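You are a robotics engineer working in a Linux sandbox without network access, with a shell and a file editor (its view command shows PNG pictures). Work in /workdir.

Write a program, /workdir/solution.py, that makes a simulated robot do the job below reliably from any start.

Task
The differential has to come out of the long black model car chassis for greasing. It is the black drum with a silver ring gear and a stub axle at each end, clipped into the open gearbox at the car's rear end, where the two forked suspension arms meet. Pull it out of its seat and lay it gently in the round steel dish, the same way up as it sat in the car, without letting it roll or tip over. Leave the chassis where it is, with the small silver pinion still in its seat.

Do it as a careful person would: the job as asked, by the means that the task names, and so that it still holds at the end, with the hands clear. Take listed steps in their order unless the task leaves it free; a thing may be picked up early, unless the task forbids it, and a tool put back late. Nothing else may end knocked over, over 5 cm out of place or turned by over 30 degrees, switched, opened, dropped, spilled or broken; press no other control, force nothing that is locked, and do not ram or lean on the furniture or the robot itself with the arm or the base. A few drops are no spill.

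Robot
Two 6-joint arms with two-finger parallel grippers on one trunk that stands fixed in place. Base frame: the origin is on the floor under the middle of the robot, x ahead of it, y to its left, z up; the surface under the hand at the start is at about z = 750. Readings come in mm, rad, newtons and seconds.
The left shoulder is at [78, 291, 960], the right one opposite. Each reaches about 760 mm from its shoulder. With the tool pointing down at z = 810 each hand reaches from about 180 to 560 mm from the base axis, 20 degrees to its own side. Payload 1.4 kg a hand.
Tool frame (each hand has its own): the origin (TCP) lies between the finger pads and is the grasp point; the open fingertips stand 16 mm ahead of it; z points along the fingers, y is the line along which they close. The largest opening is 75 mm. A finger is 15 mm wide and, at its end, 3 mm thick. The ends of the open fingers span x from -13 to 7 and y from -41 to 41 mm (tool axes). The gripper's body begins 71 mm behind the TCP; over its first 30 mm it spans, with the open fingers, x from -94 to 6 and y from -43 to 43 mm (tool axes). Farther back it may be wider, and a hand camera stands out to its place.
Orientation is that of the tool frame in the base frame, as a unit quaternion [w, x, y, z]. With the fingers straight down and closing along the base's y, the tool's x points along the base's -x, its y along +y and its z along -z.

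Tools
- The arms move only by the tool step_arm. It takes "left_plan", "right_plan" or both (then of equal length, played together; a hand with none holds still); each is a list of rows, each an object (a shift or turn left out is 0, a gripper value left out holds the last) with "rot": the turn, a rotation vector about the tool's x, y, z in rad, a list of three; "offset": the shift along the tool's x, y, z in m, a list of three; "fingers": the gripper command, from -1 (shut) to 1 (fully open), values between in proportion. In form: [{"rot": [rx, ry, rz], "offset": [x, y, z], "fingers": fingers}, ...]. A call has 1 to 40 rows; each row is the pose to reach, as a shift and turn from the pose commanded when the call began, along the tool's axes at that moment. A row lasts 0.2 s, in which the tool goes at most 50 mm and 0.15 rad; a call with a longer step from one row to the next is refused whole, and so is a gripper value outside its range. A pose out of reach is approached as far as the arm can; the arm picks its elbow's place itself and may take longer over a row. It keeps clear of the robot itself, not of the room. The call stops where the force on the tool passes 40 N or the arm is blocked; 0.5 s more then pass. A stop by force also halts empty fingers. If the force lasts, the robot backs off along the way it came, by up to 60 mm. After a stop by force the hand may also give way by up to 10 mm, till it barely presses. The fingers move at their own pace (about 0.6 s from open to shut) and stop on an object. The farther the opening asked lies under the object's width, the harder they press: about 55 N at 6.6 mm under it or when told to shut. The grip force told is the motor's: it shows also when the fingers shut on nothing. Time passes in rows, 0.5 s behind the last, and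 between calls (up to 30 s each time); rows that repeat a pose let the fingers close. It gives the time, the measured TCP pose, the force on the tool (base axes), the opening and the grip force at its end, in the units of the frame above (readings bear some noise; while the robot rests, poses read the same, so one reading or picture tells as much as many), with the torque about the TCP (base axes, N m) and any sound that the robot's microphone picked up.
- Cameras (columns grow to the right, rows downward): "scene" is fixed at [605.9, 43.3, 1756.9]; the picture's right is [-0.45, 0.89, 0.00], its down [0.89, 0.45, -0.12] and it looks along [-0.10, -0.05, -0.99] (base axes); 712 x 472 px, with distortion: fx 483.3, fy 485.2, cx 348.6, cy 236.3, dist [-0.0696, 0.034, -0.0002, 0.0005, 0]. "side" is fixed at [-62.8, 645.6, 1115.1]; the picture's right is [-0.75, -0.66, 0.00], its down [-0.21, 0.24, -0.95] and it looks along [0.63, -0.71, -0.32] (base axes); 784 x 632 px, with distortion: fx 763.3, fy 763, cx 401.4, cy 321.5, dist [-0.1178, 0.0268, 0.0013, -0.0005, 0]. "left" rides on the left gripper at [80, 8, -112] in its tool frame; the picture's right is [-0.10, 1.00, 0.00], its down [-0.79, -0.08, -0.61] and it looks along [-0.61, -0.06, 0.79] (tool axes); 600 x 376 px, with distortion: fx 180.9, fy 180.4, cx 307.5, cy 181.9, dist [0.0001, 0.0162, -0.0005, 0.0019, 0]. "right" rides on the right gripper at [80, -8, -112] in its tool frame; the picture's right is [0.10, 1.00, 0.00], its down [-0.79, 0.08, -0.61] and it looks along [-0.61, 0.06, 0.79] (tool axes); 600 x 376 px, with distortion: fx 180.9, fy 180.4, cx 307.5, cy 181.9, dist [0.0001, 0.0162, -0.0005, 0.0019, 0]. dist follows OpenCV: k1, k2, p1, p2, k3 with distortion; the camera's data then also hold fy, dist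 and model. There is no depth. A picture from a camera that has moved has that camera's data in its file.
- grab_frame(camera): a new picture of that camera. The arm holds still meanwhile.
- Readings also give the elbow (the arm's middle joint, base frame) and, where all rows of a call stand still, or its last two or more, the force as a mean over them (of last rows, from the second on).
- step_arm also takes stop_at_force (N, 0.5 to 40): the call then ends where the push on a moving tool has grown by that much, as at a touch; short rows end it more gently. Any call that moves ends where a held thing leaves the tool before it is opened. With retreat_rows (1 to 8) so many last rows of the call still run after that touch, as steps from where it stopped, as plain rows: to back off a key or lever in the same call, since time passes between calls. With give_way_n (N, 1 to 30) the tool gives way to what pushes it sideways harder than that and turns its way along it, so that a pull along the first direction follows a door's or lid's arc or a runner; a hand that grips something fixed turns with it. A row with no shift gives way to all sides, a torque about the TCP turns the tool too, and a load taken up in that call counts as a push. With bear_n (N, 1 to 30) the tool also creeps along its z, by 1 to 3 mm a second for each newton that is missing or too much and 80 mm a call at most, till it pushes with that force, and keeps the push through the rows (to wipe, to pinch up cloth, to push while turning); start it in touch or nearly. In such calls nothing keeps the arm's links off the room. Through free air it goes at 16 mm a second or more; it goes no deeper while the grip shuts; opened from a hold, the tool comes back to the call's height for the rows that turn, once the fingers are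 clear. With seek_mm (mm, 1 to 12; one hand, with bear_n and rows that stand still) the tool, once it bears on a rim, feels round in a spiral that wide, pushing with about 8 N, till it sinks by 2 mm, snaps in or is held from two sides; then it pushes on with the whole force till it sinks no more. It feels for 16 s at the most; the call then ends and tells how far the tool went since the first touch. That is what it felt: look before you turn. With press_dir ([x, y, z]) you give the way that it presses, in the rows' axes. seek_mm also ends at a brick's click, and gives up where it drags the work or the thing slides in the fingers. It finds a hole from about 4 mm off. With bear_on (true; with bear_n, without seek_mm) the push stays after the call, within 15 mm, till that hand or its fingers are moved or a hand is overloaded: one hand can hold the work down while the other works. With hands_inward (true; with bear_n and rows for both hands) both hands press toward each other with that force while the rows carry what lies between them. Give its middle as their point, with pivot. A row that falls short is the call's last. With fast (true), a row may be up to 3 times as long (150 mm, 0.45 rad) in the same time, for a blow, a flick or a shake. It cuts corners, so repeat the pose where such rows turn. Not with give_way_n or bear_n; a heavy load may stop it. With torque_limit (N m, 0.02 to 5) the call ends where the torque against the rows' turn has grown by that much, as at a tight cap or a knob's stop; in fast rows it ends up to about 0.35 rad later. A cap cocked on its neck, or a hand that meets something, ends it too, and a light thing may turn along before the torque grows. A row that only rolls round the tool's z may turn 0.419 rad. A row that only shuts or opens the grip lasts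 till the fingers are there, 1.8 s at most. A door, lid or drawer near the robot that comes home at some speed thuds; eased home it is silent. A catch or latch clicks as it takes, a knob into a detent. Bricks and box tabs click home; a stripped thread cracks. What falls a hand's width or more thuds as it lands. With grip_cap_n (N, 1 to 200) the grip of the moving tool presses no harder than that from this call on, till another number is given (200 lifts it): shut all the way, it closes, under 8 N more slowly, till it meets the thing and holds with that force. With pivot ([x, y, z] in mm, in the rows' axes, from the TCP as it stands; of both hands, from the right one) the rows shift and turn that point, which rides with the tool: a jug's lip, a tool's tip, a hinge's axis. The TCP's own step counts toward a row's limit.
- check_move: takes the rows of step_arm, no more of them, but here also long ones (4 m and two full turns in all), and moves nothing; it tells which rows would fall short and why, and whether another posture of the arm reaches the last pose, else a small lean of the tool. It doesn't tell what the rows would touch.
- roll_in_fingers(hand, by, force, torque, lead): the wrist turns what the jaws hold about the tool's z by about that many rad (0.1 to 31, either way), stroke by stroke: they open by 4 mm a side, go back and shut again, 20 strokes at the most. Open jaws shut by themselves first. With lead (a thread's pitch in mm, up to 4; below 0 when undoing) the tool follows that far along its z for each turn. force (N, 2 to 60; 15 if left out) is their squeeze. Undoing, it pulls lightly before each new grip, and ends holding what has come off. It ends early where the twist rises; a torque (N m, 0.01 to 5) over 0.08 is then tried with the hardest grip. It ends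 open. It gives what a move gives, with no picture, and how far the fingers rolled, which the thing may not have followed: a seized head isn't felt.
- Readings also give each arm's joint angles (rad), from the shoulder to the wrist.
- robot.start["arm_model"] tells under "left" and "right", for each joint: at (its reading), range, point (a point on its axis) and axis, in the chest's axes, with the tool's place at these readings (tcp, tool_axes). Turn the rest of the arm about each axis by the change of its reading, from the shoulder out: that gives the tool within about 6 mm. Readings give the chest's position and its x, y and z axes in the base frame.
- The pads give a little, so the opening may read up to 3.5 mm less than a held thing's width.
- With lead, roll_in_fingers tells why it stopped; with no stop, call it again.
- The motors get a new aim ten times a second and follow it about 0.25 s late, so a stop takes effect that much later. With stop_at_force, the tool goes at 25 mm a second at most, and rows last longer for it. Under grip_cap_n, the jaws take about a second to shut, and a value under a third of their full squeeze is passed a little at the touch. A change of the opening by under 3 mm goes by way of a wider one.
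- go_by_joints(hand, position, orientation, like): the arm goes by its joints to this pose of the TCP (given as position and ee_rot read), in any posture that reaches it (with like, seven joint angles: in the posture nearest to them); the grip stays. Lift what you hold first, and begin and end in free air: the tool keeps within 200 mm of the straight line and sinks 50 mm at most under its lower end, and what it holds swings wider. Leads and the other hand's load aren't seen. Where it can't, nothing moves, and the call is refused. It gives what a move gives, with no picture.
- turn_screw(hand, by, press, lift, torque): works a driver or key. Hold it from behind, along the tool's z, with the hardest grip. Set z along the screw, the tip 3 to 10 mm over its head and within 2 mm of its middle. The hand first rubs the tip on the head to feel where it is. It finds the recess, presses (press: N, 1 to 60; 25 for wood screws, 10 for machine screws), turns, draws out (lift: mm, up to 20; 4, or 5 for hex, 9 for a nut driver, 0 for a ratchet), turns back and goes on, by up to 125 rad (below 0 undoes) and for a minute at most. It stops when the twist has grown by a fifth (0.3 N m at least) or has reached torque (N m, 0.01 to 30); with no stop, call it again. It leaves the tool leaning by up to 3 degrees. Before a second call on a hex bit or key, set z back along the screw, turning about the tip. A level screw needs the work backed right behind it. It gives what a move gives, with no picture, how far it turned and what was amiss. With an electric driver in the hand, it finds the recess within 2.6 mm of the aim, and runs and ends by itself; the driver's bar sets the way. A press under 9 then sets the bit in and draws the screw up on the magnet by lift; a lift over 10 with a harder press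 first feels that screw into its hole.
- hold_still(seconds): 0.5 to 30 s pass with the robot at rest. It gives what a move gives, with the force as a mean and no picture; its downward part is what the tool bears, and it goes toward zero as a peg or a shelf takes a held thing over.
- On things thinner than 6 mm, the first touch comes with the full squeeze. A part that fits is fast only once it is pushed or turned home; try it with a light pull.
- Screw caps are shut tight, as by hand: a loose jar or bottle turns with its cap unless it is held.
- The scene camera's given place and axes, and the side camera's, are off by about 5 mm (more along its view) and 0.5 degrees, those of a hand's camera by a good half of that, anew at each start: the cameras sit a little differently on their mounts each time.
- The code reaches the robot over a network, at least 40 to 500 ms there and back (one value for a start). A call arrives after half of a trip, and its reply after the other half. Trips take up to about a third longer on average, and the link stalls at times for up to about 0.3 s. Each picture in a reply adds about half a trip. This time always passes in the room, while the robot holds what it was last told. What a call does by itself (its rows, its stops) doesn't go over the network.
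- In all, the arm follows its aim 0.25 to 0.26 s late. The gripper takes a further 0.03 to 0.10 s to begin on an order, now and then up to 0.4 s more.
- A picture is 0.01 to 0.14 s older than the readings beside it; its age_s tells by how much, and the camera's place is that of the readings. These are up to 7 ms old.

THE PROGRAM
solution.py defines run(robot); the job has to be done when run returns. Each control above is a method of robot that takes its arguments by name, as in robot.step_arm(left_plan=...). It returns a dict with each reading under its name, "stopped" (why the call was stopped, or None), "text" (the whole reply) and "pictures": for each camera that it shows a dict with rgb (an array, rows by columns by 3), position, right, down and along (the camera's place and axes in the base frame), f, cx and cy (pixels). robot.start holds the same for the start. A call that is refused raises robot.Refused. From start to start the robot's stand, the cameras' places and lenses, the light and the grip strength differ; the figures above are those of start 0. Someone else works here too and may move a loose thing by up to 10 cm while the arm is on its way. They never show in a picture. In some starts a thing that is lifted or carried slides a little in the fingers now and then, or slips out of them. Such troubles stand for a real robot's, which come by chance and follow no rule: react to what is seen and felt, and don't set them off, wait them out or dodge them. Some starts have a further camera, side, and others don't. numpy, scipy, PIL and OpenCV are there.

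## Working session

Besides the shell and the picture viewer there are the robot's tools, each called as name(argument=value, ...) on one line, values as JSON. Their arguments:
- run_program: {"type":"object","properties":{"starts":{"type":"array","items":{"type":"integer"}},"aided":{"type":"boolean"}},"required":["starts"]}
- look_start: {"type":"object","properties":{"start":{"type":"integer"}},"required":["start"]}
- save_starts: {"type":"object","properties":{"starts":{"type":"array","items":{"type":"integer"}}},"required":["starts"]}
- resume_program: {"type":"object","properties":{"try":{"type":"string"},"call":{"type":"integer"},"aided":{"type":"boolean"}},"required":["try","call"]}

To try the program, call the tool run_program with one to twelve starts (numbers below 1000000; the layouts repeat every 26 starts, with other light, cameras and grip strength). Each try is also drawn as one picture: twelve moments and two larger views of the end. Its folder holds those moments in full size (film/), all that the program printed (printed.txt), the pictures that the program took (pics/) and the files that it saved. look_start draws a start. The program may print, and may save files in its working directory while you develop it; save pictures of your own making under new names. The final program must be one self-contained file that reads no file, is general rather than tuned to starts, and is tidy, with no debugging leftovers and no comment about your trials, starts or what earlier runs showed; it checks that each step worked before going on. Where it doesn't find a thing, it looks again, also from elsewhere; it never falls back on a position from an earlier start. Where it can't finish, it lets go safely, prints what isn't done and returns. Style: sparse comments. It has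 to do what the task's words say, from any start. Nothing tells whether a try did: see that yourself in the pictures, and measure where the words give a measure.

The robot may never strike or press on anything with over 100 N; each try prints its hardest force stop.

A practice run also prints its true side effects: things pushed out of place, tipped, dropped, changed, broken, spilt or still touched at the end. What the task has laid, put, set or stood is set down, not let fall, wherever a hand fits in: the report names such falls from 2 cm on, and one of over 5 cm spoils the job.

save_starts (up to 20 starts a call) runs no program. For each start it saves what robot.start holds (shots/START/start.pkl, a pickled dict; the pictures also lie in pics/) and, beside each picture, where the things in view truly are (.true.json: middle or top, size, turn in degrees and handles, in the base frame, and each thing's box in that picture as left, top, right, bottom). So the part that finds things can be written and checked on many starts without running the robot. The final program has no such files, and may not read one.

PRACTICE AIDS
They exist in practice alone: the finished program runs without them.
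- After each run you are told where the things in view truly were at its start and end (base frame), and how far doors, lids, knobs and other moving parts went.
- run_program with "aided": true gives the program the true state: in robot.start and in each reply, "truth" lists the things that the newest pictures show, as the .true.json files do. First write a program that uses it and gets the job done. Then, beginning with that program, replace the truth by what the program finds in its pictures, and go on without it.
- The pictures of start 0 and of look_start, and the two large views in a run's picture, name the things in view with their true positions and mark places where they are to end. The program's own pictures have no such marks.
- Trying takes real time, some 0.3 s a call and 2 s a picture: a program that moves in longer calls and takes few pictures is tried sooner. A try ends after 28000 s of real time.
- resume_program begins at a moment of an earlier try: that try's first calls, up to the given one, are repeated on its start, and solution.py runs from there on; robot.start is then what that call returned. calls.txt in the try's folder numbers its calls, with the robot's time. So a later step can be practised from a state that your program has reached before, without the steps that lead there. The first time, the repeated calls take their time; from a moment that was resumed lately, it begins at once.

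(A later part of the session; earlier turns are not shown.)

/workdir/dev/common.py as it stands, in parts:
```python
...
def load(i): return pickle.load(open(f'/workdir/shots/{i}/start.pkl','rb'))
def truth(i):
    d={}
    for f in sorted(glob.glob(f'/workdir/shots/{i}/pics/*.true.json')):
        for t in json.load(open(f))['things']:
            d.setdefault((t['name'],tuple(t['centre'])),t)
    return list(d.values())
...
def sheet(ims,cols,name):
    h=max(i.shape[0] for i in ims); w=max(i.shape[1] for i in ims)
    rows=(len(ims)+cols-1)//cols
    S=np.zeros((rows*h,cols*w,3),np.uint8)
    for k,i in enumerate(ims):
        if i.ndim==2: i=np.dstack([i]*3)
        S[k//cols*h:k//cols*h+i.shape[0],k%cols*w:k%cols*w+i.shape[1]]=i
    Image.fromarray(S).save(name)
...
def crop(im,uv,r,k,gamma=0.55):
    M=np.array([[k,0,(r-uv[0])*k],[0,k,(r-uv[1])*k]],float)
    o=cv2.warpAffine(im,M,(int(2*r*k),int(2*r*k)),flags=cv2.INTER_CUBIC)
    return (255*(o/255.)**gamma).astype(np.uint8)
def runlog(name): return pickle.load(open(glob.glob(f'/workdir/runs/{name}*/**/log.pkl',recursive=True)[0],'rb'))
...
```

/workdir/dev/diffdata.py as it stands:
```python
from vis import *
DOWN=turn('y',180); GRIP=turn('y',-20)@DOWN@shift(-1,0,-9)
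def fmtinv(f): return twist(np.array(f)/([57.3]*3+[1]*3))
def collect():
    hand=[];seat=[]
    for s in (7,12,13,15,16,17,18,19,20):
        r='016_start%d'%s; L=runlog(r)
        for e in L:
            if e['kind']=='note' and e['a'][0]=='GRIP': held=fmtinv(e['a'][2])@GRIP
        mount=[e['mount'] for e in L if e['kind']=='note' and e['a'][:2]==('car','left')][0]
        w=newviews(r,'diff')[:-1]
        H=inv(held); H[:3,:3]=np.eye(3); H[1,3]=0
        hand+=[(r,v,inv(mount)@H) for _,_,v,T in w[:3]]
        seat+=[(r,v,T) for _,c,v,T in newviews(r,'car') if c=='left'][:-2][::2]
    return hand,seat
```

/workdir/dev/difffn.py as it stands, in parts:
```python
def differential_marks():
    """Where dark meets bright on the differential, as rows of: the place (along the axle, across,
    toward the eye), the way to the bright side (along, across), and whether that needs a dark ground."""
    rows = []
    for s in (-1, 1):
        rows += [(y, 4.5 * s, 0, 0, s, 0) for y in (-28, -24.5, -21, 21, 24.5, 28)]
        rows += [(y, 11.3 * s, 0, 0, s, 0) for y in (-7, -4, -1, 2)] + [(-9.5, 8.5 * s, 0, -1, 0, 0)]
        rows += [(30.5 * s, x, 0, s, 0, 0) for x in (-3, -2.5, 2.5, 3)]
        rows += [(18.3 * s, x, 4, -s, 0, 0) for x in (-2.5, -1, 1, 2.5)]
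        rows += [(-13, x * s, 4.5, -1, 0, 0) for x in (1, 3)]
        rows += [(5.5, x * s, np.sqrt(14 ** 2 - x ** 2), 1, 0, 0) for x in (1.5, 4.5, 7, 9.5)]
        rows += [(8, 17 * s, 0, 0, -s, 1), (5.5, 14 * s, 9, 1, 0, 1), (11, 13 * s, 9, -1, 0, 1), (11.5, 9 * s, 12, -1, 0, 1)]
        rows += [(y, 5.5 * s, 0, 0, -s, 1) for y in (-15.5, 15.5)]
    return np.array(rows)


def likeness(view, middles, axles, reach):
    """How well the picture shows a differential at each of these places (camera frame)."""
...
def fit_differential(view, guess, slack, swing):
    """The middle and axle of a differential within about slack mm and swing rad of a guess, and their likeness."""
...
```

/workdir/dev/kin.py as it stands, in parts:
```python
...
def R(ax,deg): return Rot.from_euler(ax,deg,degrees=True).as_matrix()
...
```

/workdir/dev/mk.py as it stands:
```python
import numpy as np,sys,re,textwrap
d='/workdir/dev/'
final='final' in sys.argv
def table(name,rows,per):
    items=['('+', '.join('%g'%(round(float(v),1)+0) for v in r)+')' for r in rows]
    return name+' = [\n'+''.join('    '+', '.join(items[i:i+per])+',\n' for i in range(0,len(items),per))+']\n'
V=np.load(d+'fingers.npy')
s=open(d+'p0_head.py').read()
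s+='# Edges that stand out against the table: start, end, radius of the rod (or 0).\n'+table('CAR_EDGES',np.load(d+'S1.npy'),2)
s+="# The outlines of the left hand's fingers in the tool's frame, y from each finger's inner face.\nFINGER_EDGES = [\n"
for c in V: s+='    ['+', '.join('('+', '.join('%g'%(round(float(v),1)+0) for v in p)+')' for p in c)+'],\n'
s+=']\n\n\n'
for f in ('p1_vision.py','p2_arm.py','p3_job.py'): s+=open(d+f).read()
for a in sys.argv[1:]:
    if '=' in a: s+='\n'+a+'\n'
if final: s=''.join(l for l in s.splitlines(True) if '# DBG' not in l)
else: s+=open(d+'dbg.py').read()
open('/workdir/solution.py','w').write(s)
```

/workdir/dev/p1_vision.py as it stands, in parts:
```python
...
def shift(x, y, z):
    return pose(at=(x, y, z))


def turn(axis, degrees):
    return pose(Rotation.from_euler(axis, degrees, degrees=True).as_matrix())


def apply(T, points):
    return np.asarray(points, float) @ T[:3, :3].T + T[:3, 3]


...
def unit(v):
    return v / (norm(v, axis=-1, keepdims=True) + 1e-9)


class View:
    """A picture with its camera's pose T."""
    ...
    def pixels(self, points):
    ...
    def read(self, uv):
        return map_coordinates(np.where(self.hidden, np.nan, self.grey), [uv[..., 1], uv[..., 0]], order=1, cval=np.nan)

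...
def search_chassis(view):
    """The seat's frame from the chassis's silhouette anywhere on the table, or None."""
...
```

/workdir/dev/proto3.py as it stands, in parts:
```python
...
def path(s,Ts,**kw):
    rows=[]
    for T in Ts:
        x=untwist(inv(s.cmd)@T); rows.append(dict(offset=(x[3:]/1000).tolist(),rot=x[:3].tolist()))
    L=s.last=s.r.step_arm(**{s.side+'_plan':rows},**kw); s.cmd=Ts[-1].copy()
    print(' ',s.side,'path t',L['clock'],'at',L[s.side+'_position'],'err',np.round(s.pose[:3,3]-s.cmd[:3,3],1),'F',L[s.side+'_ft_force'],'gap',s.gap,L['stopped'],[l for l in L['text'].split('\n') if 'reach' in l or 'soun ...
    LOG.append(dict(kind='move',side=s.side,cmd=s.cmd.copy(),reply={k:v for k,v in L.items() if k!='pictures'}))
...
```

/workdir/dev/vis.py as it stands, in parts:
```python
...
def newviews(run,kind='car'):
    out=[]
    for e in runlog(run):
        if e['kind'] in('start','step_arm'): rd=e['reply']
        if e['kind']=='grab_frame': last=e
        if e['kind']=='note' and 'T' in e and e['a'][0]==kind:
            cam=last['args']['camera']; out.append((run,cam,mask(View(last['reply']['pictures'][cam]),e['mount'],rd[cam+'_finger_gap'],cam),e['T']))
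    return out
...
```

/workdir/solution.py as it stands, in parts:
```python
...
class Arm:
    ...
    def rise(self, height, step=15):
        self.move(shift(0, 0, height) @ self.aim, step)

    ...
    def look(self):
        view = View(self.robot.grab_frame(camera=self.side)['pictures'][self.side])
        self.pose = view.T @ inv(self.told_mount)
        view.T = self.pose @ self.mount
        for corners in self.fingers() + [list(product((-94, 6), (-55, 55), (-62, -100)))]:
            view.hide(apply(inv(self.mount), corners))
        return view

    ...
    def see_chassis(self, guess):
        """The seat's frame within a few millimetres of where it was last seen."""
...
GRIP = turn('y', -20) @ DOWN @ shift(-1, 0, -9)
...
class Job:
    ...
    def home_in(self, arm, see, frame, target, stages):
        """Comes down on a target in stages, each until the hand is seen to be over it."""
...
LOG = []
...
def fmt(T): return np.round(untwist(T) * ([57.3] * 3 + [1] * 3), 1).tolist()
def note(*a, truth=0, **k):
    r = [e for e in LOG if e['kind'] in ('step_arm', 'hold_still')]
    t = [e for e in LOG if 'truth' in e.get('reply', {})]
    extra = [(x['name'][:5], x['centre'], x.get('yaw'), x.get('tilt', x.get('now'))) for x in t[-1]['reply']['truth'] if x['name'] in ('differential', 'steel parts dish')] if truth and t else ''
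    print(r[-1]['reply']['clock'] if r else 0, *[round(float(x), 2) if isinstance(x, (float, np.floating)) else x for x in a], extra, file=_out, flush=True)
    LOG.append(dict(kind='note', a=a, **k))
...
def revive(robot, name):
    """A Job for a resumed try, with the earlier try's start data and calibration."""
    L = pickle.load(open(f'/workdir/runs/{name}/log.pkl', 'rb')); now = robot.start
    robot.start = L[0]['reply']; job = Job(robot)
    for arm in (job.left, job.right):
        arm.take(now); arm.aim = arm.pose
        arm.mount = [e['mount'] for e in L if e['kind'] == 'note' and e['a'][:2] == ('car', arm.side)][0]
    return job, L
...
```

View /workdir/dev/a.png

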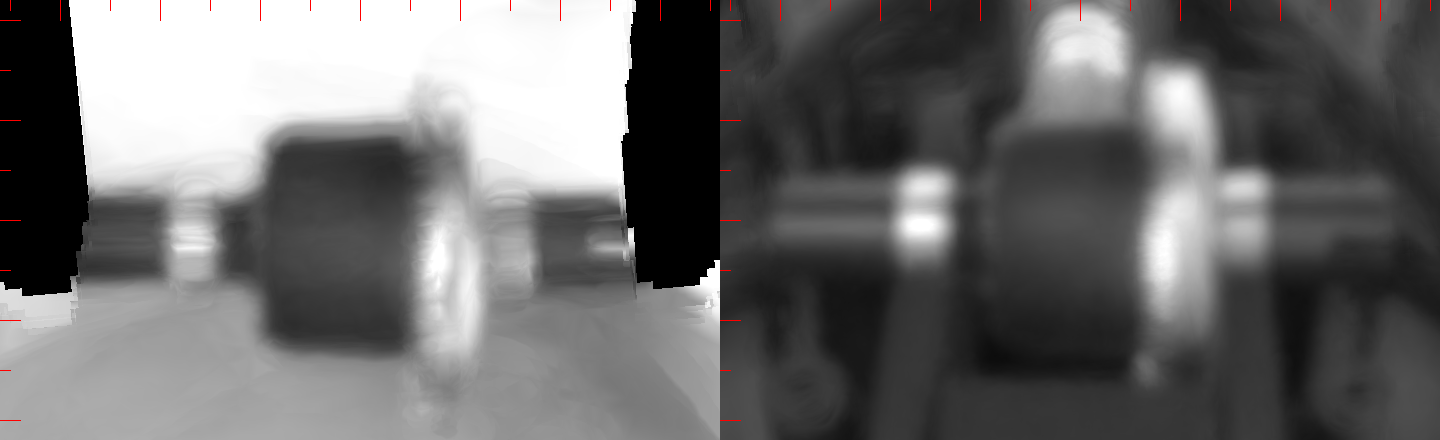

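```bash
cd /workdir/dev; cat > t.py <<'E'
from diffdata import *
exec(open('difffn.py').read())
from scipy.optimize import minimize
hand,seat=collect()
last=[(r,v,T) for s in (7,13,15,16,17,18,20) for r,_,v,T in newviews('016_start%d'%s,'diff')[-1:]]
M=differential_marks()
def prof(v,c,a,offs,reach=1.2):
    t=unit(np.cross(a,c)); ax=np.stack([a,t,np.cross(a,t)]); way=np.c_[M[:,3:5],0*M[:,0]]
    d,b=[v.read(v.pixels(c+(M[:,:3]+(offs[:,None,None]+s*reach)*way)@ax)) for s in (-1,1)]
    return np.tanh(2.5*np.nan_to_num((b-d)/(b+d+.05*v.white)))
offs=np.arange(-3,3.01,.1); R=[]
for S in (hand,last,seat):
    P=[]
    for r,v,T in S:
        c,a=T[:3,3],T[:3,1]; t=unit(np.cross(a,c))
        if S is not seat:
            f=lambda x:-likeness(v,(c+x[0]*a+x[1]*t)[None],unit(a+x[2]*t/30)[None],1.3)[0]
            x=min((minimize(f,x0,method='Powell') for x0 in ([0,0,0],[-1,2,0])),key=lambda r:r.fun).x
            c,a=c+x[0]*a+x[1]*t,unit(a+x[2]*t/30)
        P.append(prof(v,c,a,offs))
    m=np.mean(P,0); R.append(np.c_[offs[m.argmax(0)],m.max(0)])
np.set_printoptions(precision=2)
n=len(M)//2
for i in range(n): print(M[i],'|',*[ '%4.1f/%4.1f (%.1f %.1f) |'%(r[i,0],r[i+n,0],r[i,1],r[i+n,1]) for r in R])
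E
python3 t.py 2>&1 | grep -v Warn
```

```text
[-28.   -4.5   0.    0.   -1.    0. ] | -3.0/-0.1 (0.0 0.3) | -0.2/ 0.0 (0.7 0.8) | -2.0/ 1.5 (0.2 0.2) |
[-24.5  -4.5   0.    0.   -1.    0. ] | -0.3/-0.2 (0.9 0.9) | -0.2/ 0.1 (0.7 0.8) | -2.1/ 3.0 (0.2 -0.1) |
[-21.   -4.5   0.    0.   -1.    0. ] | -0.1/-0.2 (0.9 0.9) | -0.1/ 0.2 (0.7 0.7) | -2.2/ 3.0 (0.2 -0.1) |
[21.  -4.5  0.   0.  -1.   0. ] | -0.4/-0.2 (0.9 0.8) | -0.1/ 0.1 (0.8 0.7) | -2.3/ 3.0 (0.3 -0.2) |
[24.5 -4.5  0.   0.  -1.   0. ] | -0.2/ 0.0 (0.9 0.8) | -0.3/-0.1 (0.8 0.8) | -2.3/ 3.0 (0.4 0.3) |
[28.  -4.5  0.   0.  -1.   0. ] | -3.0/-0.1 (0.0 0.5) | -0.3/-0.6 (0.7 0.8) | -2.3/ 3.0 (0.4 0.2) |
[ -7.  -11.3   0.    0.   -1.    0. ] | -0.8/-0.8 (0.9 0.9) | -1.4/-0.9 (0.8 0.9) | -3.0/ 3.0 (0.5 0.3) |
[ -4.  -11.3   0.    0.   -1.    0. ] | -0.5/-0.4 (0.9 0.9) | -1.1/-0.5 (0.8 0.8) | -2.2/ 3.0 (0.8 0.1) |
[ -1.  -11.3   0.    0.   -1.    0. ] | -0.3/-0.5 (0.9 0.9) | -0.8/-0.3 (0.8 0.8) | -2.0/ 3.0 (0.8 0.1) |
[  2.  -11.3   0.    0.   -1.    0. ] | -0.3/-0.3 (0.9 0.9) | -0.4/ 0.2 (0.8 0.7) | -1.9/ 3.0 (0.8 0.0) |
[-9.5 -8.5  0.  -1.   0.   0. ] | -0.7/-0.5 (0.9 0.9) | -0.4/-0.6 (0.8 0.8) |  2.0/ 3.0 (0.5 0.4) |
[-30.5  -3.    0.   -1.    0.    0. ] | -3.0/-3.0 (0.0 0.0) |  0.1/-1.1 (0.7 0.7) |  3.0/-2.7 (0.1 0.1) |
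[-30.5  -2.5   0.   -1.    0.    0. ] | -3.0/-3.0 (0.0 0.0) |  0.5/-1.1 (0.7 0.7) |  3.0/-2.5 (0.1 0.1) |
[-30.5   2.5   0.   -1.    0.    0. ] | -3.0/-3.0 (0.0 0.0) |  0.1/-1.0 (0.8 0.8) |  3.0/ 3.0 (0.1 0.2) |
[-30.5   3.    0.   -1.    0.    0. ] | -3.0/-3.0 (0.0 0.0) |  0.0/-0.9 (0.8 0.8) |  3.0/ 3.0 (0.1 0.2) |
[-18.3  -2.5   4.    1.    0.    0. ] |  0.0/ 0.9 (0.9 0.8) |  0.0/ 0.3 (0.9 0.9) |  0.6/-0.1 (0.9 0.9) |
[-18.3  -1.    4.    1.    0.    0. ] |  0.0/ 0.9 (0.9 0.8) |  0.0/ 0.3 (0.9 0.9) |  0.4/-0.1 (0.9 0.8) |
[-18.3   1.    4.    1.    0.    0. ] | -0.2/ 0.7 (0.9 0.9) | -0.4/ 0.3 (0.9 0.8) |  0.5/ 0.0 (0.9 0.8) |
[-18.3   2.5   4.    1.    0.    0. ] | -0.2/ 0.6 (0.9 0.9) | -0.1/ 0.1 (0.9 0.8) |  0.4/-0.1 (0.8 0.8) |
[-13.   -1.    4.5  -1.    0.    0. ] |  0.1/ 0.1 (0.9 0.9) | -0.4/-0.6 (0.9 0.9) | -0.6/-0.8 (0.9 0.9) |
[-13.   -3.    4.5  -1.    0.    0. ] |  0.0/ 0.2 (0.8 0.9) | -0.5/-0.3 (0.9 0.9) | -0.6/-0.4 (0.9 0.9) |
[ 5.5  -1.5  13.92  1.    0.    0.  ] |  0.8/ 0.7 (0.9 0.9) |  0.7/ 0.6 (0.9 0.8) |  1.4/ 0.8 (0.9 0.9) |
[ 5.5  -4.5  13.26  1.    0.    0.  ] |  1.1/ 0.5 (0.9 0.9) |  1.3/ 0.4 (0.9 0.9) |  1.5/ 0.7 (0.8 0.9) |
[ 5.5  -7.   12.12  1.    0.    0.  ] |  0.9/ 0.2 (0.8 0.9) |  0.7/ 0.2 (0.8 0.9) |  1.0/ 0.8 (0.8 0.9) |
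[ 5.5  -9.5  10.28  1.    0.    0.  ] | -0.7/ 0.1 (0.8 0.9) |  0.2/-0.1 (0.8 0.9) |  1.3/ 0.8 (0.8 0.9) |
[  8. -17.   0.   0.   1.   1.] | -2.1/-0.9 (0.0 0.0) |  0.3/ 2.3 (0.4 0.3) |  1.2/-0.5 (0.9 0.3) |
[  5.5 -14.    9.    1.    0.    1. ] |  2.2/-0.8 (0.2 0.1) |  1.0/ 0.8 (0.4 0.3) |  1.7/-0.4 (0.6 0.9) |
[ 11. -13.   9.  -1.   0.   1.] | -3.0/ 3.0 (-0.0 0.2) | -1.2/-2.7 (0.5 0.4) | -1.3/ 2.5 (0.9 0.6) |
[11.5 -9.  12.  -1.   0.   1. ] | -1.6/-0.2 (-0.0 0.4) | -1.1/-3.0 (0.6 0.5) | -1.6/-1.5 (0.9 0.8) |
[-15.5  -5.5   0.    0.    1.    1. ] |  3.0/ 2.2 (0.5 0.4) |  0.1/ 2.9 (0.5 0.6) |  0.3/ 1.4 (0.9 0.9) |
[15.5 -5.5  0.   0.   1.   1. ] |  3.0/ 1.9 (0.3 0.6) | -0.1/ 1.3 (0.4 0.6) |  0.3/ 1.1 (0.9 0.8) |
```

```bash
cd /workdir/dev; python3 - <<'E'
s=open('difffn.py').read()
a=s.index("        rows += [(y, 4.5 * s"); b=s.index("    return np.array(rows)")
s=s[:a]+'''        rows += [(y, 4.3 * s, 0, 0, s, 0) for y in (-28, -24.5, -21, 21, 24.5, 28)]
        rows += [(y, 10.8 * s, 0, 0, s, 0) for y in (-6, -3.5, -1, 2)] + [(-9, 8 * s, 0, -1, 0, 0)]
        rows += [(30.1 * s, x, 0, s, 0, 0) for x in (-3, -2.5, 2.5, 3)]
        rows += [(18 * s, x, 4, -s, 0, 0) for x in (-2.5, -1, 1, 2.5)]
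        rows += [(-12.6, x * s, 4.5, -1, 0, 0) for x in (1, 3)]
        rows += [(6.2, x * s, np.sqrt(14 ** 2 - x ** 2), 1, 0, 0) for x in (1.5, 4, 6.5, 9)]
        rows += [(8.5, 16.5 * s, 0, 0, -s, 1), (6, 14 * s, 9, 1, 0, 1)]
        rows += [(12, 13 * s, 9, -1, 0, 1), (12.6, 9 * s, 12, -1, 0, 1)]
        rows += [(y, 4.8 * s, 0, 0, -s, 1) for y in (-15.5, 15.5)]
'''+s[b:]
open('difffn.py','w').write(s)
E
cat > t.py <<'E'
from diffdata import *
exec(open('difffn.py').read())
hand,seat=collect()
last=[(r,v,T) for s in (7,13,15,16,17,18,20) for r,_,v,T in newviews('016_start%d'%s,'diff')[-1:]]
table=[(r,v,T) for r,_,v,T in newviews('019_start13','diff')[::2]]
rng=np.random.default_rng(1)
for S in (hand,seat,last,table):
    O=[]
    for r,v,T in S:
        G=v.T@T; o=[]; c,a=T[:3,3],T[:3,1]; t=unit(np.cross(a,c)); ax=np.stack([a,t,np.cross(a,t)])
        for slack,swing in ((4,.1),(15,3)):
            g=shift(*rng.normal(size=3)*slack*.6)@G@turn('z',rng.normal()*swing*40)
            m,b,sc=fit_differential(v,g,slack,swing)
            o+=[*ax@(apply(inv(v.T),m)-c),*(ax@v.T[:3,:3].T@b)[1:]*57.3,sc*100]
        O.append(o)
    O=np.array(O); print(np.median(O,0),'\n',O.std(0),'min',O[:,[5,11]].min(0),'\n')
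E
python3 t.py 2>&1 | grep -v Warn
```

```text
[-1.1  2.3 -3.6  0.7 -1.9 59.7 -1.1  2.4 -3.7  0.7 -1.8 59.2] 
 [0.3 0.9 1.9 0.7 2.  2.2 0.3 0.9 2.4 0.7 2.1 2.1] min [56.6 56.5] 

[ 0.5  1.9  2.1  9.1  2.2 46.2 -0.5  2.5 -2.8  1.7 -3.9 45.8] 
 [ 0.8  1.9  3.4  6.7  4.4  2.6  1.7  4.2  8.6 12.5 10.5  2.5] min [39.8 42.2] 

[ 0.3 -0.2  0.6  0.  -1.4 74.1  0.1 -0.2 -0.5 -0.  -1.9 74.1] 
 [0.3 0.1 1.1 0.2 1.7 3.2 0.8 0.1 3.4 0.2 1.8 3.6] min [67.2 65.1] 

[-0.2 -0.   2.3 -0.1  1.  73.5 -0.2 -0.   3.7 -0.   1.7 73.7] 
 [0.6 0.1 2.6 0.3 1.9 2.6 0.5 0.2 3.1 0.3 3.7 3.4] min [67.4 65.9] 
```

```bash
cd /workdir/dev; cat > t.py <<'E'
from diffdata import *
exec(open('difffn.py').read())
g=np.array(list(product(np.arange(-4,9,.5),np.arange(-3,3,.5),np.arange(-6,6,.5))))
for cam in ('left','right'):
    S=[(v,T) for s in (7,13,15,16,17,18,20) for _,c,v,T in newviews('016_start%d'%s,'car')[:-1] if c==cam]
    tot=0
    for v,T in S: tot=tot+likeness(v,apply(T,g),np.tile(T[:3,1],(len(g),1)),1.2)
    print(cam,len(S),g[np.argsort(-tot)[:4]].tolist(),tot.max()/len(S))
ims=[]
for v,T in S[:4]: ims.append(crop(v.lens['rgb'],v.pixels(T[:3,3]),50,4,.6))
sheet(ims,4,'a.png')
E=[]
for s in range(13):
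    st=load(s); T=search_chassis(View(st['pictures']['scene'])); E.append(T[:3,3]-get(truth(s),'differential')[0]['centre'])
print(np.mean(E,0),np.std(E,0),np.abs(E).max(0))
E
python3 t.py 2>&1 | grep -v Warn
```

```text
left 54 [[0.5, 0.5, -3.0], [0.0, 0.5, -2.5], [1.0, 0.5, -3.5], [-0.5, 0.5, -2.0]] 0.3881347
right 42 [[-1.5, 0.5, -2.0], [-2.0, 0.5, -2.0], [-1.0, 0.5, -2.5], [-2.5, 0.5, -1.5]] 0.38065878
[ 4.5 -1.1  0. ] [7.4 6.1 0. ] [24. 12.  0.]
```

```bash
cd /workdir/dev; python3 -c "
import numpy as np; print(np.load('fingers.npy').round(1))"; cat > t.py <<'E'
from diffdata import *
for r in ('014_start4','016_start12','016_start19','016_start13','016_start17'):
    L=runlog(r); n=0; print(r)
    S=[]
    for e in L:
        if e['kind'] not in('note','start'): n+=1
        if e['kind']=='step_arm':
            D=get(e['reply']['truth'],'differential'); R=e['reply']
            if D and R['left_finger_gap']<64 and (D[0]['centre'][2]>783 or R['stopped']):
                S.append((n,R['clock'],len(e['args'].get('left_plan',[])),D[0]['centre'],(np.array(D[0]['centre'])-R['left_position']).round().tolist(),D[0]['tilt'],R['left_finger_gap'],R['left_grip_force']))
    for s in S[:11]: print('  ',*s)
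E
python3 t.py
```

```text
[[[  7.8 -26.1 -61.3]
  [  8.   -7.7 -17.6]
  [  5.5  -3.3  13.6]
  [  5.3  -1.6  15.8]
  [ -6.1  -0.6  13. ]
  [-38.9  -1.8 -27.6]]

 [[-41.4   0.2 -29.3]
  [ -9.5  -0.5  15.6]
  [  4.5  -0.5  14.6]
  [  6.3   1.4  12.7]
  [  3.1   7.4  -9.4]
  [  7.4  20.6 -51.6]]]
014_start4
   33 47.0 4 [405.0, 22.0, 784.0] [7.0, 14.0, -20.0] 2 61.5 49.5
   34 48.6 4 [404.0, 22.0, 786.0] [7.0, 14.0, -20.0] 7 61.5 49.9
   35 50.4 5 [403.0, 21.0, 802.0] [6.0, 13.0, -21.0] 7 61.5 50.2
   36 52.5 0 [403.0, 21.0, 803.0] [6.0, 13.0, -20.0] 7 61.5 49.9
   37 54.5 0 [403.0, 21.0, 803.0] [6.0, 13.0, -20.0] 7 61.5 50.1
   38 56.1 0 [403.0, 21.0, 803.0] [6.0, 13.0, -20.0] 7 61.5 50.5
   39 57.6 3 [400.0, 24.0, 810.0] [5.0, 13.0, -20.0] 7 61.5 50.0
   41 59.5 3 [406.0, 21.0, 817.0] [6.0, 13.0, -20.0] 6 61.5 49.8
   42 62.3 0 [406.0, 21.0, 817.0] [6.0, 13.0, -20.0] 6 61.5 50.1
   47 66.4 16 [367.0, 61.0, 791.0] [36.0, -48.0, -47.0] 47 0.0 38.7
016_start12
   42 53.7 3 [405.0, 23.0, 784.0] [1.0, -10.0, -11.0] 3 61.4 59.9
   43 55.3 4 [403.0, 23.0, 788.0] [0.0, -11.0, -11.0] 6 61.4 60.2
   44 57.0 5 [404.0, 22.0, 799.0] [0.0, -10.0, -11.0] 6 61.4 59.6
   45 59.0 0 [405.0, 22.0, 800.0] [1.0, -10.0, -10.0] 6 61.4 59.9
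   46 60.8 0 [405.0, 22.0, 800.0] [1.0, -10.0, -11.0] 6 61.4 59.6
   47 62.4 0 [405.0, 22.0, 800.0] [1.0, -10.0, -11.0] 6 61.4 59.8
   48 64.0 4 [410.0, 17.0, 817.0] [0.0, -12.0, -10.0] 5 61.4 60.0
   50 65.9 3 [406.0, 20.0, 817.0] [0.0, -12.0, -10.0] 5 61.4 59.5
   51 68.7 0 [406.0, 21.0, 817.0] [0.0, -11.0, -10.0] 5 61.4 59.8
   56 74.7 27 [304.0, 102.0, 764.0] [-6.0, -63.0, -61.0] 18 0.0 46.1
016_start19
   38 52.5 4 [455.0, 22.0, 784.0] [6.0, 8.0, -16.0] 2 61.5 55.8
   39 54.2 4 [454.0, 23.0, 786.0] [6.0, 9.0, -17.0] 6 61.5 55.9
   40 55.9 4 [453.0, 23.0, 790.0] [6.0, 9.0, -16.0] 6 61.5 55.4
   41 57.5 4 [454.0, 22.0, 803.0] [5.0, 9.0, -16.0] 5 61.5 55.5
   42 59.5 0 [454.0, 22.0, 803.0] [5.0, 9.0, -16.0] 5 61.5 55.9
   43 61.6 0 [454.0, 22.0, 803.0] [5.0, 9.0, -16.0] 5 61.5 55.7
   44 63.3 0 [454.0, 22.0, 803.0] [5.0, 9.0, -16.0] 5 61.5 56.1
   45 64.9 4 [454.0, 22.0, 814.0] [6.0, 8.0, -16.0] 5 61.5 55.4
   47 66.8 2 [456.0, 21.0, 816.0] [6.0, 8.0, -16.0] 5 61.5 55.2
   48 69.4 0 [456.0, 21.0, 816.0] [5.0, 8.0, -16.0] 5 61.5 55.4
   50 74.0 27 [279.0, 70.0, 764.0] [-93.0, -52.0, -68.0] 135 0.0 42.9
016_start13
   39 41.6 4 [455.0, 22.0, 785.0] [4.0, -1.0, -14.0] 6 61.2 60.0
   40 43.0 4 [452.0, 22.0, 788.0] [3.0, -2.0, -14.0] 5 61.2 60.4
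   41 44.6 5 [453.0, 21.0, 801.0] [3.0, -2.0, -14.0] 5 61.2 60.1
   42 46.4 0 [453.0, 21.0, 801.0] [3.0, -2.0, -14.0] 5 61.2 59.2
   43 48.0 0 [454.0, 21.0, 801.0] [4.0, -2.0, -15.0] 5 61.2 59.7
   44 49.4 0 [454.0, 21.0, 801.0] [4.0, -2.0, -15.0] 5 61.2 59.1
   45 50.8 4 [457.0, 19.0, 814.0] [3.0, -2.0, -14.0] 4 61.2 60.0
   47 52.0 2 [458.0, 18.0, 818.0] [3.0, -3.0, -14.0] 4 61.2 60.0
   48 54.6 0 [458.0, 18.0, 818.0] [3.0, -3.0, -14.0] 4 61.2 59.7
   50 60.5 26 [326.0, 195.0, 809.0] [3.0, -3.0, -12.0] 4 61.2 58.8
   52 62.2 3 [330.0, 205.0, 798.0] [4.0, -1.0, -12.0] 8 61.2 59.5
016_start17
   42 42.2 4 [455.0, 23.0, 785.0] [5.0, 8.0, -16.0] 6 61.6 49.8
   43 43.9 3 [456.0, 23.0, 784.0] [7.0, 8.0, -20.0] 4 61.3 49.5
   44 45.5 5 [454.0, 24.0, 794.0] [7.0, 9.0, -20.0] 4 61.3 49.7
   45 47.2 0 [453.0, 24.0, 794.0] [7.0, 9.0, -20.0] 4 61.3 49.7
   46 49.0 0 [453.0, 24.0, 795.0] [7.0, 9.0, -19.0] 4 61.3 49.9
   47 50.3 0 [453.0, 24.0, 795.0] [8.0, 9.0, -19.0] 4 61.3 49.4
   48 51.7 4 [455.0, 23.0, 810.0] [7.0, 8.0, -20.0] 4 61.3 50.0
   50 52.8 2 [457.0, 21.0, 814.0] [6.0, 7.0, -20.0] 4 61.3 49.8
   51 55.4 0 [458.0, 21.0, 814.0] [7.0, 7.0, -20.0] 4 61.3 50.3
   53 61.2 26 [330.0, 198.0, 808.0] [5.0, 6.0, -18.0] 5 61.3 50.1
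   55 62.8 3 [333.0, 207.0, 796.0] [6.0, 9.0, -16.0] 5 61.3 49.8
```

```bash
cd /workdir/dev; cat > t.py <<'E'
from diffdata import *
import os
for d in sorted(glob.glob('../runs/01[456]*')):
    r=os.path.basename(d); L=runlog(r); S=[]
    for e in L:
        if e['kind']=='step_arm':
            D=get(e['reply'].get('truth',[]),'differential'); R=e['reply']
            if D and 55<R['left_finger_gap']<64 and len(e['args'].get('left_plan',[])):
                S.append('%d:%d'%(D[0]['centre'][2]-782,round(R['left_position'][2]-D[0]['centre'][2])))
    print(r[4:],*S[:17])
E
python3 t.py; cat coll.py | head -40
```

```text
start1 0:14 0:14 0:14 0:15 2:14 4:15 18:15 32:14 34:14 33:13 15:12 1:12 -9:12 -10:12 -12:11 -13:12 -13:12
start2 0:23
start3 0:16 0:16 0:16 2:16 3:16 4:17 20:17 29:17 34:16 32:15 14:15 0:14 -8:15 -9:14 -11:14 -13:15 -13:15
start4 0:19 0:20 0:20 0:20 2:20 4:20 20:21 28:20 35:20
start10 0:17 0:17 0:17 1:18 2:18 4:18 8:18 19:18 33:18 33:18 33:16 16:16 3:16 2:16 -1:16 -1:16 -7:16
start11 0:19 0:20 0:20 0:20 0:20 2:20 7:20 17:21 29:20 34:20 33:18 16:17 2:17 -1:17 -7:16 -10:17 -11:17
start12 0:9
start5 0:14 0:14 0:14 2:14 3:14 4:15 6:15 19:14 32:15 37:14 34:11 14:12 0:12 -6:11 -9:11 -11:11 -13:12
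start6 0:14 0:14 0:14 3:14 4:14 5:14 19:14 30:15 32:15 31:14 15:14 -2:14 -9:14 -12:14 -13:14 -13:14 -13:14
start7 0:11 0:11 0:11 0:11 3:11 7:12 16:12 33:12 35:12 28:12 15:10 2:10 -10:9 -12:10 -13:10 -13:9 -13:9
start8 0:15 0:15 0:15 1:16 2:16 4:16 17:16 28:16 34:16 29:15 16:14 3:13 1:13 -8:14 -10:14 -11:13 -13:14
start9 0:16 0:17 0:17 2:17 3:17 5:17 19:17 33:18 35:17 30:16 19:16 4:16 -3:16 9:16
start12 0:10 0:10 0:10 0:11 2:11 6:11 17:11 35:10 35:10
start13 0:13 0:13 0:14 0:14 0:14 3:14 6:14 19:14 32:14 36:14 27:12 16:12 1:12 -8:12 -9:12 -12:12 -13:12
start14
start15 0:16 0:17 0:17 1:17 2:17 4:17 6:18 19:18 29:18 36:17 29:15 16:14 1:14 -1:14 -5:14 -10:14 -12:14
start16 0:10 0:10 0:10 2:11 3:10 7:10 19:10 31:10 36:10 30:8 16:7 3:6 -9:6 -11:7 -12:6 -13:6 -13:7
start17 0:15 0:16 0:16 1:17 3:16 2:20 12:20 28:20 32:20 26:18 14:16 -2:17 -11:17 -12:16 -12:16 -12:16 -12:15
start18 0:9 0:9 0:10 2:9 3:10 5:10 22:10 29:10 38:9 30:9 14:7 -2:8 -11:7 -13:7 -13:7 -13:7 -13:6
start19 0:15 0:16 0:16 1:16 2:16 4:17 8:16 21:16 32:16 34:16
start20 0:18 0:19 0:19 0:19 2:20 4:19 17:20 31:20 34:19 27:20 13:19 0:19 -4:19 -10:19 -11:19 -12:18 -13:19
start7 0:10 0:10 0:10 2:11 3:11 6:11 17:11 36:11 34:11 30:10 17:8 0:8 -8:8 -9:8 -10:8 -13:8 -13:8
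from kin import *; from trk import *
from scipy.spatial import cKDTree
import itertools
np.set_printoptions(suppress=True,precision=2,linewidth=170)
def box(x,y,z,d=8): return np.array(list(itertools.product(*[np.linspace(a,b,max(2,int(abs(b-a)/d)+1)) for a,b in (x,y,z)])))
def hand(gap,sg):
    P=[]
    for z in np.arange(16,-72,-4):
        x0=np.interp(-z,[-16,22,50,62,71],[-8,-35,-68,-94,-94]); t=np.interp(-z,[-16,18,61],[3,9,26])
        for x in np.linspace(x0,8,int((8-x0)/6)+2):
            tt=np.interp(x,[x0,8],[min(t,8),t])
            for s in (1,-1): P.append([[x,s*gap/2,z],[x,s*(gap/2+tt),z]])
    P.append(box((-94,6),(-43,43),(-101,-71))); P.append(box((-94,-74),(-20,20),(-130,-101)))
    a=np.arange(0,6.28,.3)
    for z in range(-215,-100,8): P.append(np.c_[-44+30*np.cos(a),30*np.sin(a),a*0+z])
    P.append(box((-14,80),(-6,6),(-136,-120))); P.append(box((70,108),(sg*8-14,sg*8+14),(-142,-104)))
    P.append(box((-120,-20),(-35,35),(-270,-170),14))
    return np.vstack(P)
def line(*pts):
    return np.vstack([np.linspace(a,b,int(np.linalg.norm(np.subtract(a,b))/4)+2) for a,b in zip(pts[:-1],pts[1:])])
OB=np.vstack([line((60,-10,-5),(0,-47,2),(-45,-67,4),(-54,-88,4)),line((-35,-65,4),(-41,-88,4)),line((10,-40,-15),(50,-48,-8),(90,-72,-2),(200,-82,0),(270,-70,0)),box((-18,30),(-31,31),(6,6)),box((-17,17),(-12,12),(17,17))])
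s=load(0); ML=s['arm_model']['left']; MR=s['arm_model']['right']
def jac(m,q):
    T=fk(m,q); J=np.zeros((6,7))
    for i in range(7):
        U=fk(m,q+np.eye(7)[i]*1e-5); J[:3,i]=(U[:3,3]-T[:3,3])/1e-5; J[3:,i]=Rot.from_matrix(U[:3,:3]@T[:3,:3].T).as_rotvec()/1e-5
    return J
HL=hand(71,1); HR=hand(0,-1)
def leftcloud(lean=20,gap=71,hs=(0,20,40,60)):
    HL=hand(gap,1)
    G=pose(R('y',-lean)@DOWN)@pose(p=[-1,0,-13]); return np.vstack([ap(G,HL)+[0,0,h] for h in hs])
if __name__=='__main__':
    tl=cKDTree(leftcloud()); to=cKDTree(OB); D=np.array([456,72,782]); out=[]
    for P in [(-35,0,0),(-42,-5,0),(-48,-30,-17),(-50,-45,-17),(95,-15,-30),(100,-35,-30),(120,-15,-30),(120,-40,-30),(140,-35,-30),(60,-80,-30)]:
        res=[]
        for tilt in (15,25,35,45,55):
            for az in range(0,121,20):
                for yaw in range(-120,121,30):
                    Rm=R('z',az)@R('y',-tilt)@R('z',yaw-az)@DOWN
                    T=pose(Rm,P)@pose(p=[0,0,-16]); C=ap(T,HR)
```

```bash
cd /workdir/dev; cat > t.py <<'E'
from diffdata import *
ims=[]
for s in (13,17):
    V=[(v,T) for _,c,v,T in newviews('016_start%d'%s,'car') if c=='left']
    for v,T in (V[1],V[-1]):
        im=crop(v.lens['rgb'],v.pixels(T[:3,3]),75,6,.42).copy(); c=v.pixels(T[:3,3])
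        for z,col in ((-8,(255,0,0)),(-14,(0,255,0))):
          for sg in (-1,1):
            P=[(-8,31*sg,z),(8,31*sg,z),(8,40*sg,z),(-8,40*sg,z)]
            cv2.polylines(im,[np.round((v.pixels(apply(T,P))-c+75)*6).astype(np.int32)],True,col,1)
        ims.append(im[150:750])
sheet(ims,2,'a.png')
E
python3 t.py; grep -n . ../runs/016_start13/calls.txt | sed -n 24,34p; grep -n "GRIP" -B3 ../runs/016_start13/notes.txt
```

```text
24:24 25.1 s grab_frame
25:25 27.0 s step_arm
26:26 27.1 s grab_frame
27:27 27.3 s grab_frame
28:28 29.4 s step_arm
29:29 29.5 s grab_frame
30:30 30.8 s step_arm
31:31 30.9 s grab_frame
32:32 32.8 s step_arm
33:33 34.8 s step_arm
34:34 34.9 s grab_frame
11-23.6 car left near 197 [-2.3, -0.4, 14.3] [0.0, 0.1, 0.1, 0.4, 0.4, -0.4] 
12-25.0 car left near 194 [-2.3, -0.6, 9.6] [-0.1, -0.1, 0.0, 0.3, 0.4, 0.4] 
13-27.0 car left near 198 [-2.5, 1.2, 9.5] [-0.0, 0.0, 0.2, 0.0, -1.8, -0.1] 
14:27.0 GRIP 61.2 [-0.0, 0.0, -0.3, -0.4, 1.2, 0.7] 
```

View /workdir/dev/a.png

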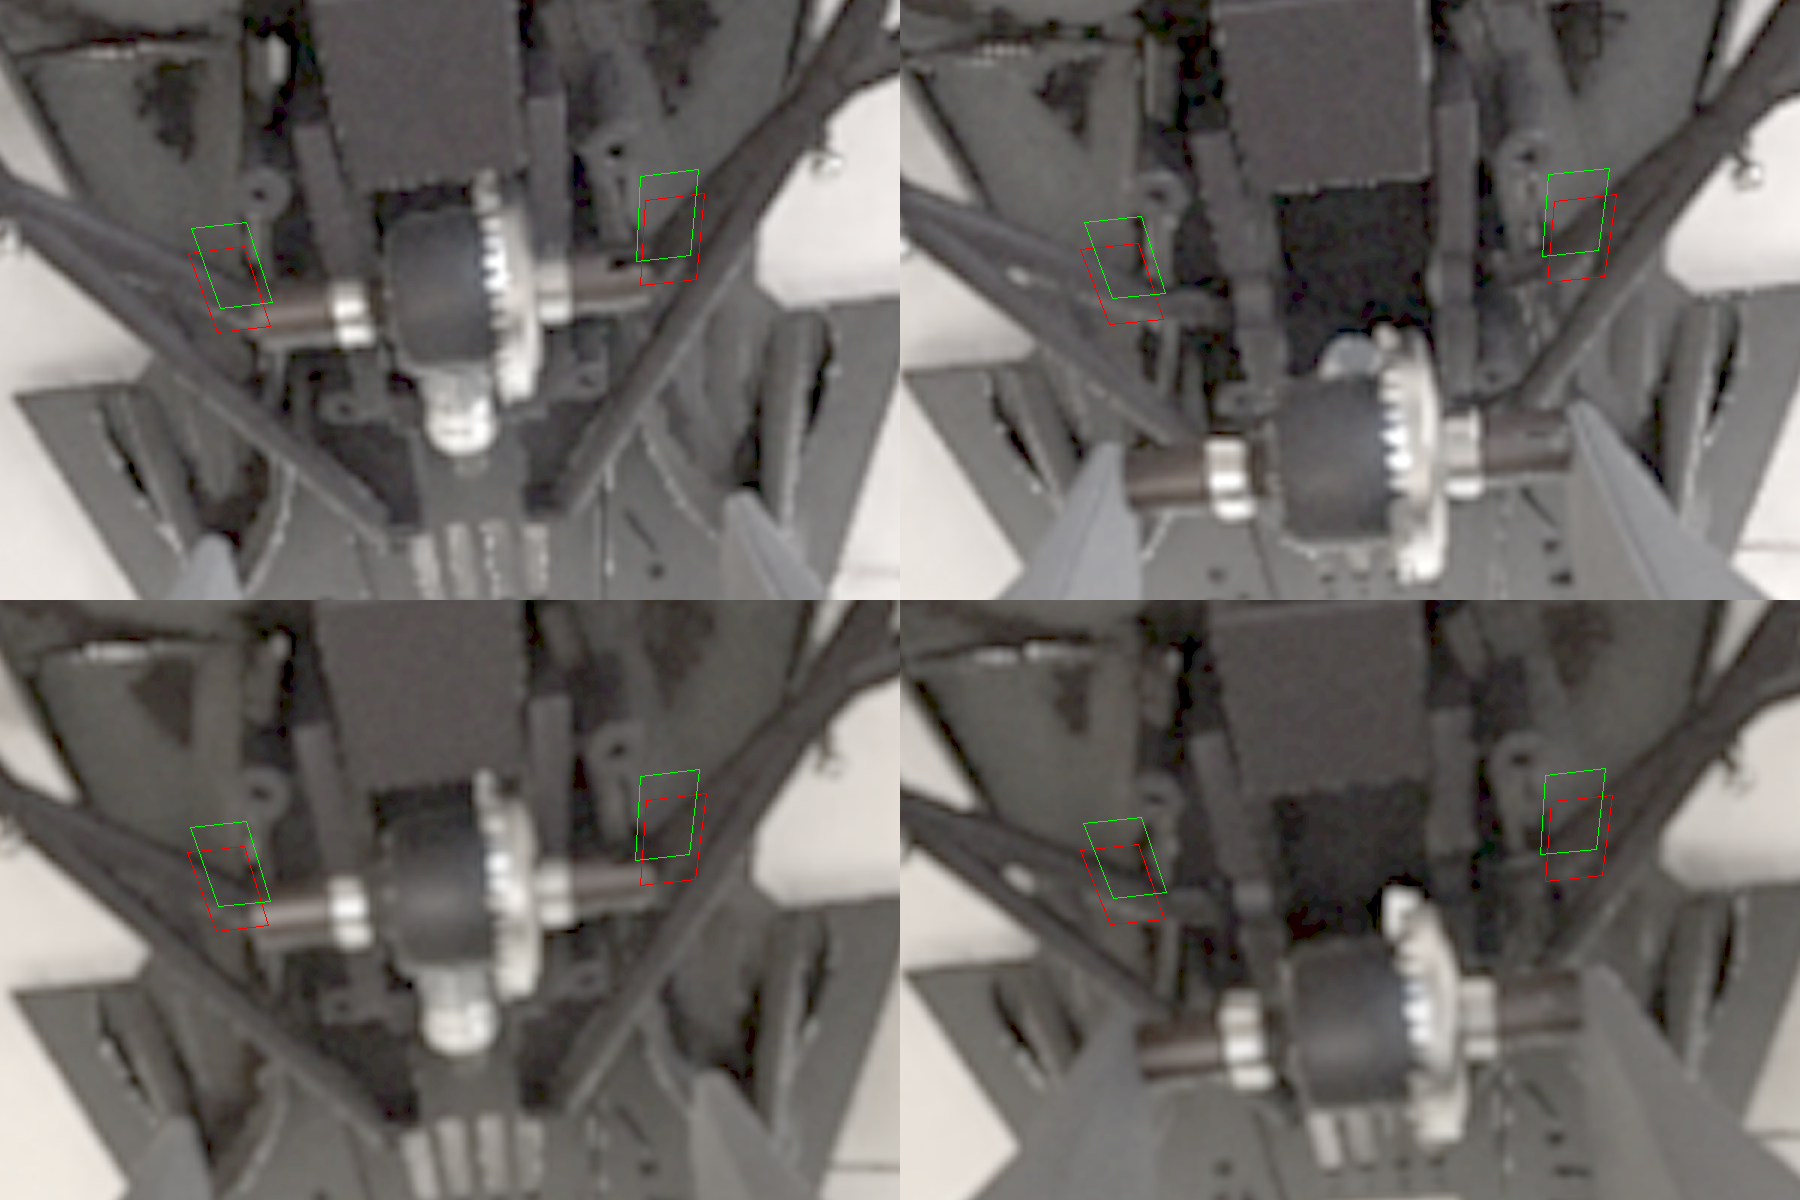

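```bash
cd /workdir/dev; python3 mk.py; cat >> ../solution.py <<'E'
def _run(robot):
    job, L = revive(robot, '016_start13'); left = job.left
    view = left.look()
    Ts=[e['T'] for e in L if e['kind']=='note' and e['a'][:2]==('car','left')]
    seat = left.see_chassis(view.T @ Ts[5])
    for dx in (0, -3, 3):
        target = lambda: shift(dx,0,0) @ GRIP
        seat = job.home_in(left, left.see_chassis, seat, target, ((7, 2), (0, 1.8)))
        for i in range(8):
            left.rise(-2, 1)
            seat = left.see_chassis(seat)
            r=[e for e in LOG if e['kind']=='step_arm'][-1]['reply']
            note('deep', dx, fmt(inv(seat) @ left.pose @ inv(GRIP))[3:], r['left_ft_force'], [(t['name'][:5],t['now']) for t in r['truth'] if 'suspension' in t['name']])
        left.rise(24, 4)
        seat = left.see_chassis(seat)
E
```

```text
(no output)
```

resume_program(try="016_start13", call=23, aided=true)

```text
start 13: the program ran to its end; ended at 78 s after 70 calls; force stops 0; side effects: none; picture: runs/020_start13/film.png
truly, at the start (base frame, mm): model car chassis middle [642.0, 20.0, 766.0], turned -90.0 degrees; steel parts dish middle [330.0, 200.0, 760.0], turned -90.0 degrees; right suspension arm middle [452.0, -29.0, 779.0], turned to -0.0 degrees (shut 0.0, open 22.0); steel washer middle [327.0, 226.0, 755.0], turned -50.0 degrees; steel washer middle [348.0, 222.0, 755.0], turned -90.0 degrees; left suspension arm middle [453.0, 67.0, 777.0], turned to -0.0 degrees (shut 0.0, open 22.0); differential middle [456.0, 22.0, 782.0], turned -90.0 degrees; crown gear middle [456.0, 25.0, 782.0], turned to -0.0 degrees (shut 0.0, open 360.0); pinion shaft middle [481.0, 21.0, 782.0], turned to -0.0 degrees (shut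 0.0, open 360.0); pinion in its bearings middle [482.0, 21.0, 782.0], turned -90.0 degrees; drive shaft middle [528.0, -340.0, 753.0], turned -94.0 degrees; drive shaft middle [550.0, -340.0, 753.0], turned -84.0 degrees; wheel nut middle [465.0, -415.0, 780.0], turned -70.0 degrees; hub carrier middle [468.0, -414.0, 766.0], turned -70.0 degrees; wheel nut middle [465.0, -460.0, 780.0], turned -120.0 degrees; 2 mm black hex key middle [600.0, 125.0, 751.0], turned -102.0 degrees
truly, at the end (base frame, mm): model car chassis middle [642.0, 20.0, 766.0], turned -90.0 degrees; steel parts dish middle [330.0, 200.0, 760.0], turned -90.0 degrees; differential middle [456.0, 22.0, 782.0], turned -90.0 degrees; crown gear middle [456.0, 25.0, 782.0], turned to -0.0 degrees (shut 0.0, open 360.0); pinion shaft middle [481.0, 21.0, 782.0], turned to -0.0 degrees (shut 0.0, open 360.0); pinion in its bearings middle [482.0, 21.0, 782.0], turned -90.0 degrees; left suspension arm middle [453.0, 67.0, 777.0], turned to -0.0 degrees (shut 0.0, open 22.0); right suspension arm middle [452.0, -29.0, 779.0], turned to -0.0 degrees (shut 0.0, open 22.0); 2 mm black hex key middle [600.0, 125.0, 751.0], turned -102.0 degrees; steel washer middle [348.0, 222.0, 755.0], turned -90.0 degrees; steel washer middle [327.0, 226.0, 755.0], turned -50.0 degrees; drive cup middle [704.0, 182.0, 756.0], turned 47.0 degrees; drive shaft middle [528.0, -340.0, 753.0], turned -94.0 degrees; thread lock tube middle [629.0, 288.0, 756.0], turned 39.0 degrees; drive shaft middle [550.0, -340.0, 753.0], turned -84.0 degrees; white cap middle [610.0, 311.0, 758.0], turned 39.0 degrees
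truly, parts that move: right suspension arm turns from 0 (shut) to 22 (open) degrees: -0 at the start, -0 to -0 on the way, -0 at the end; left suspension arm turns from 0 (shut) to 22 (open) degrees: -0 at the start, -0 to -0 on the way, -0 at the end; crown gear turns from 0 (shut) to 360 (open) degrees: -0 at the start, -0 to -0 on the way, -0 at the end; pinion shaft turns from 0 (shut) to 360 (open) degrees: -0 at the start, -0 to -0 on the way, -0 at the end; parts scale tare button slides from 0 (shut) to 2 (open) mm: -0 at the start, -0 to -0 on the way, -0 at the end
```

```bash
cd /workdir/dev; cat ../runs/020_start13/printed.txt; grep deep ../runs/020_start13/notes.txt | cut -d'[' -f1-3
```

```text
29.1 deep 0 [-0.9, -0.1, -1.2] [1.5, -0.6, -0.2] 
30.5 deep 0 [-0.4, -0.4, -1.5] [-0.7, 1.4, 1.1] 
31.9 deep 0 [1.0, -1.5, -1.3] [0.7, 0.3, 1.6] 
33.3 deep 0 [1.5, -2.0, -1.4] [-0.4, 1.1, 1.9] 
34.9 deep 0 [1.6, -2.0, -1.5] [-0.3, 1.8, 2.2] 
36.5 deep 0 [1.6, -2.0, -1.6] [0.2, -1.1, 4.0] 
38.1 deep 0 [1.6, -2.0, -1.6] [0.4, -0.3, 3.8] 
39.5 deep 0 [1.5, -2.1, -1.6] [-0.1, 1.0, 5.3] 
45.8 deep -3 [-3.3, 0.5, 1.3] [3.1, -2.5, -0.2] 
47.2 deep -3 [-3.5, 0.7, -0.0] [3.0, -2.5, -0.2] 
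48.8 deep -3 [-3.7, 0.1, -0.7] [1.3, -1.0, 0.1] 
50.1 deep -3 [-2.8, -0.7, -0.5] [2.5, -1.0, 0.5] 
51.5 deep -3 [-2.3, -1.1, -1.2] [-0.2, 0.2, 0.4] 
52.9 deep -3 [-2.1, -1.1, -2.1] [2.8, -1.7, 1.2] 
54.3 deep -3 [-2.1, -1.2, -2.7] [3.3, -1.3, 1.3] 
55.7 deep -3 [-2.1, -1.1, -2.7] [1.4, 0.4, 2.4] 
64.7 deep 3 [2.6, 0.8, 0.1] [-2.0, 0.3, 2.6] 
66.3 deep 3 [2.4, 1.0, -1.9] [-0.9, -0.4, 0.3] 
67.9 deep 3 [2.9, 0.8, -2.4] [-1.4, -0.5, 2.5] 
69.5 deep 3 [2.9, 0.7, -2.5] [-2.0, 0.4, 2.8] 
71.0 deep 3 [2.9, 0.8, -2.5] [0.4, -0.3, 4.3] 
72.6 deep 3 [2.9, 0.8, -2.5] [0.3, -1.5, 5.2] 
74.2 deep 3 [2.9, 0.8, -2.6] [2.0, -2.0, 6.2] 
75.8 deep 3 [2.9, 0.7, -2.6] [-2.1, 1.1, 7.0] 
```

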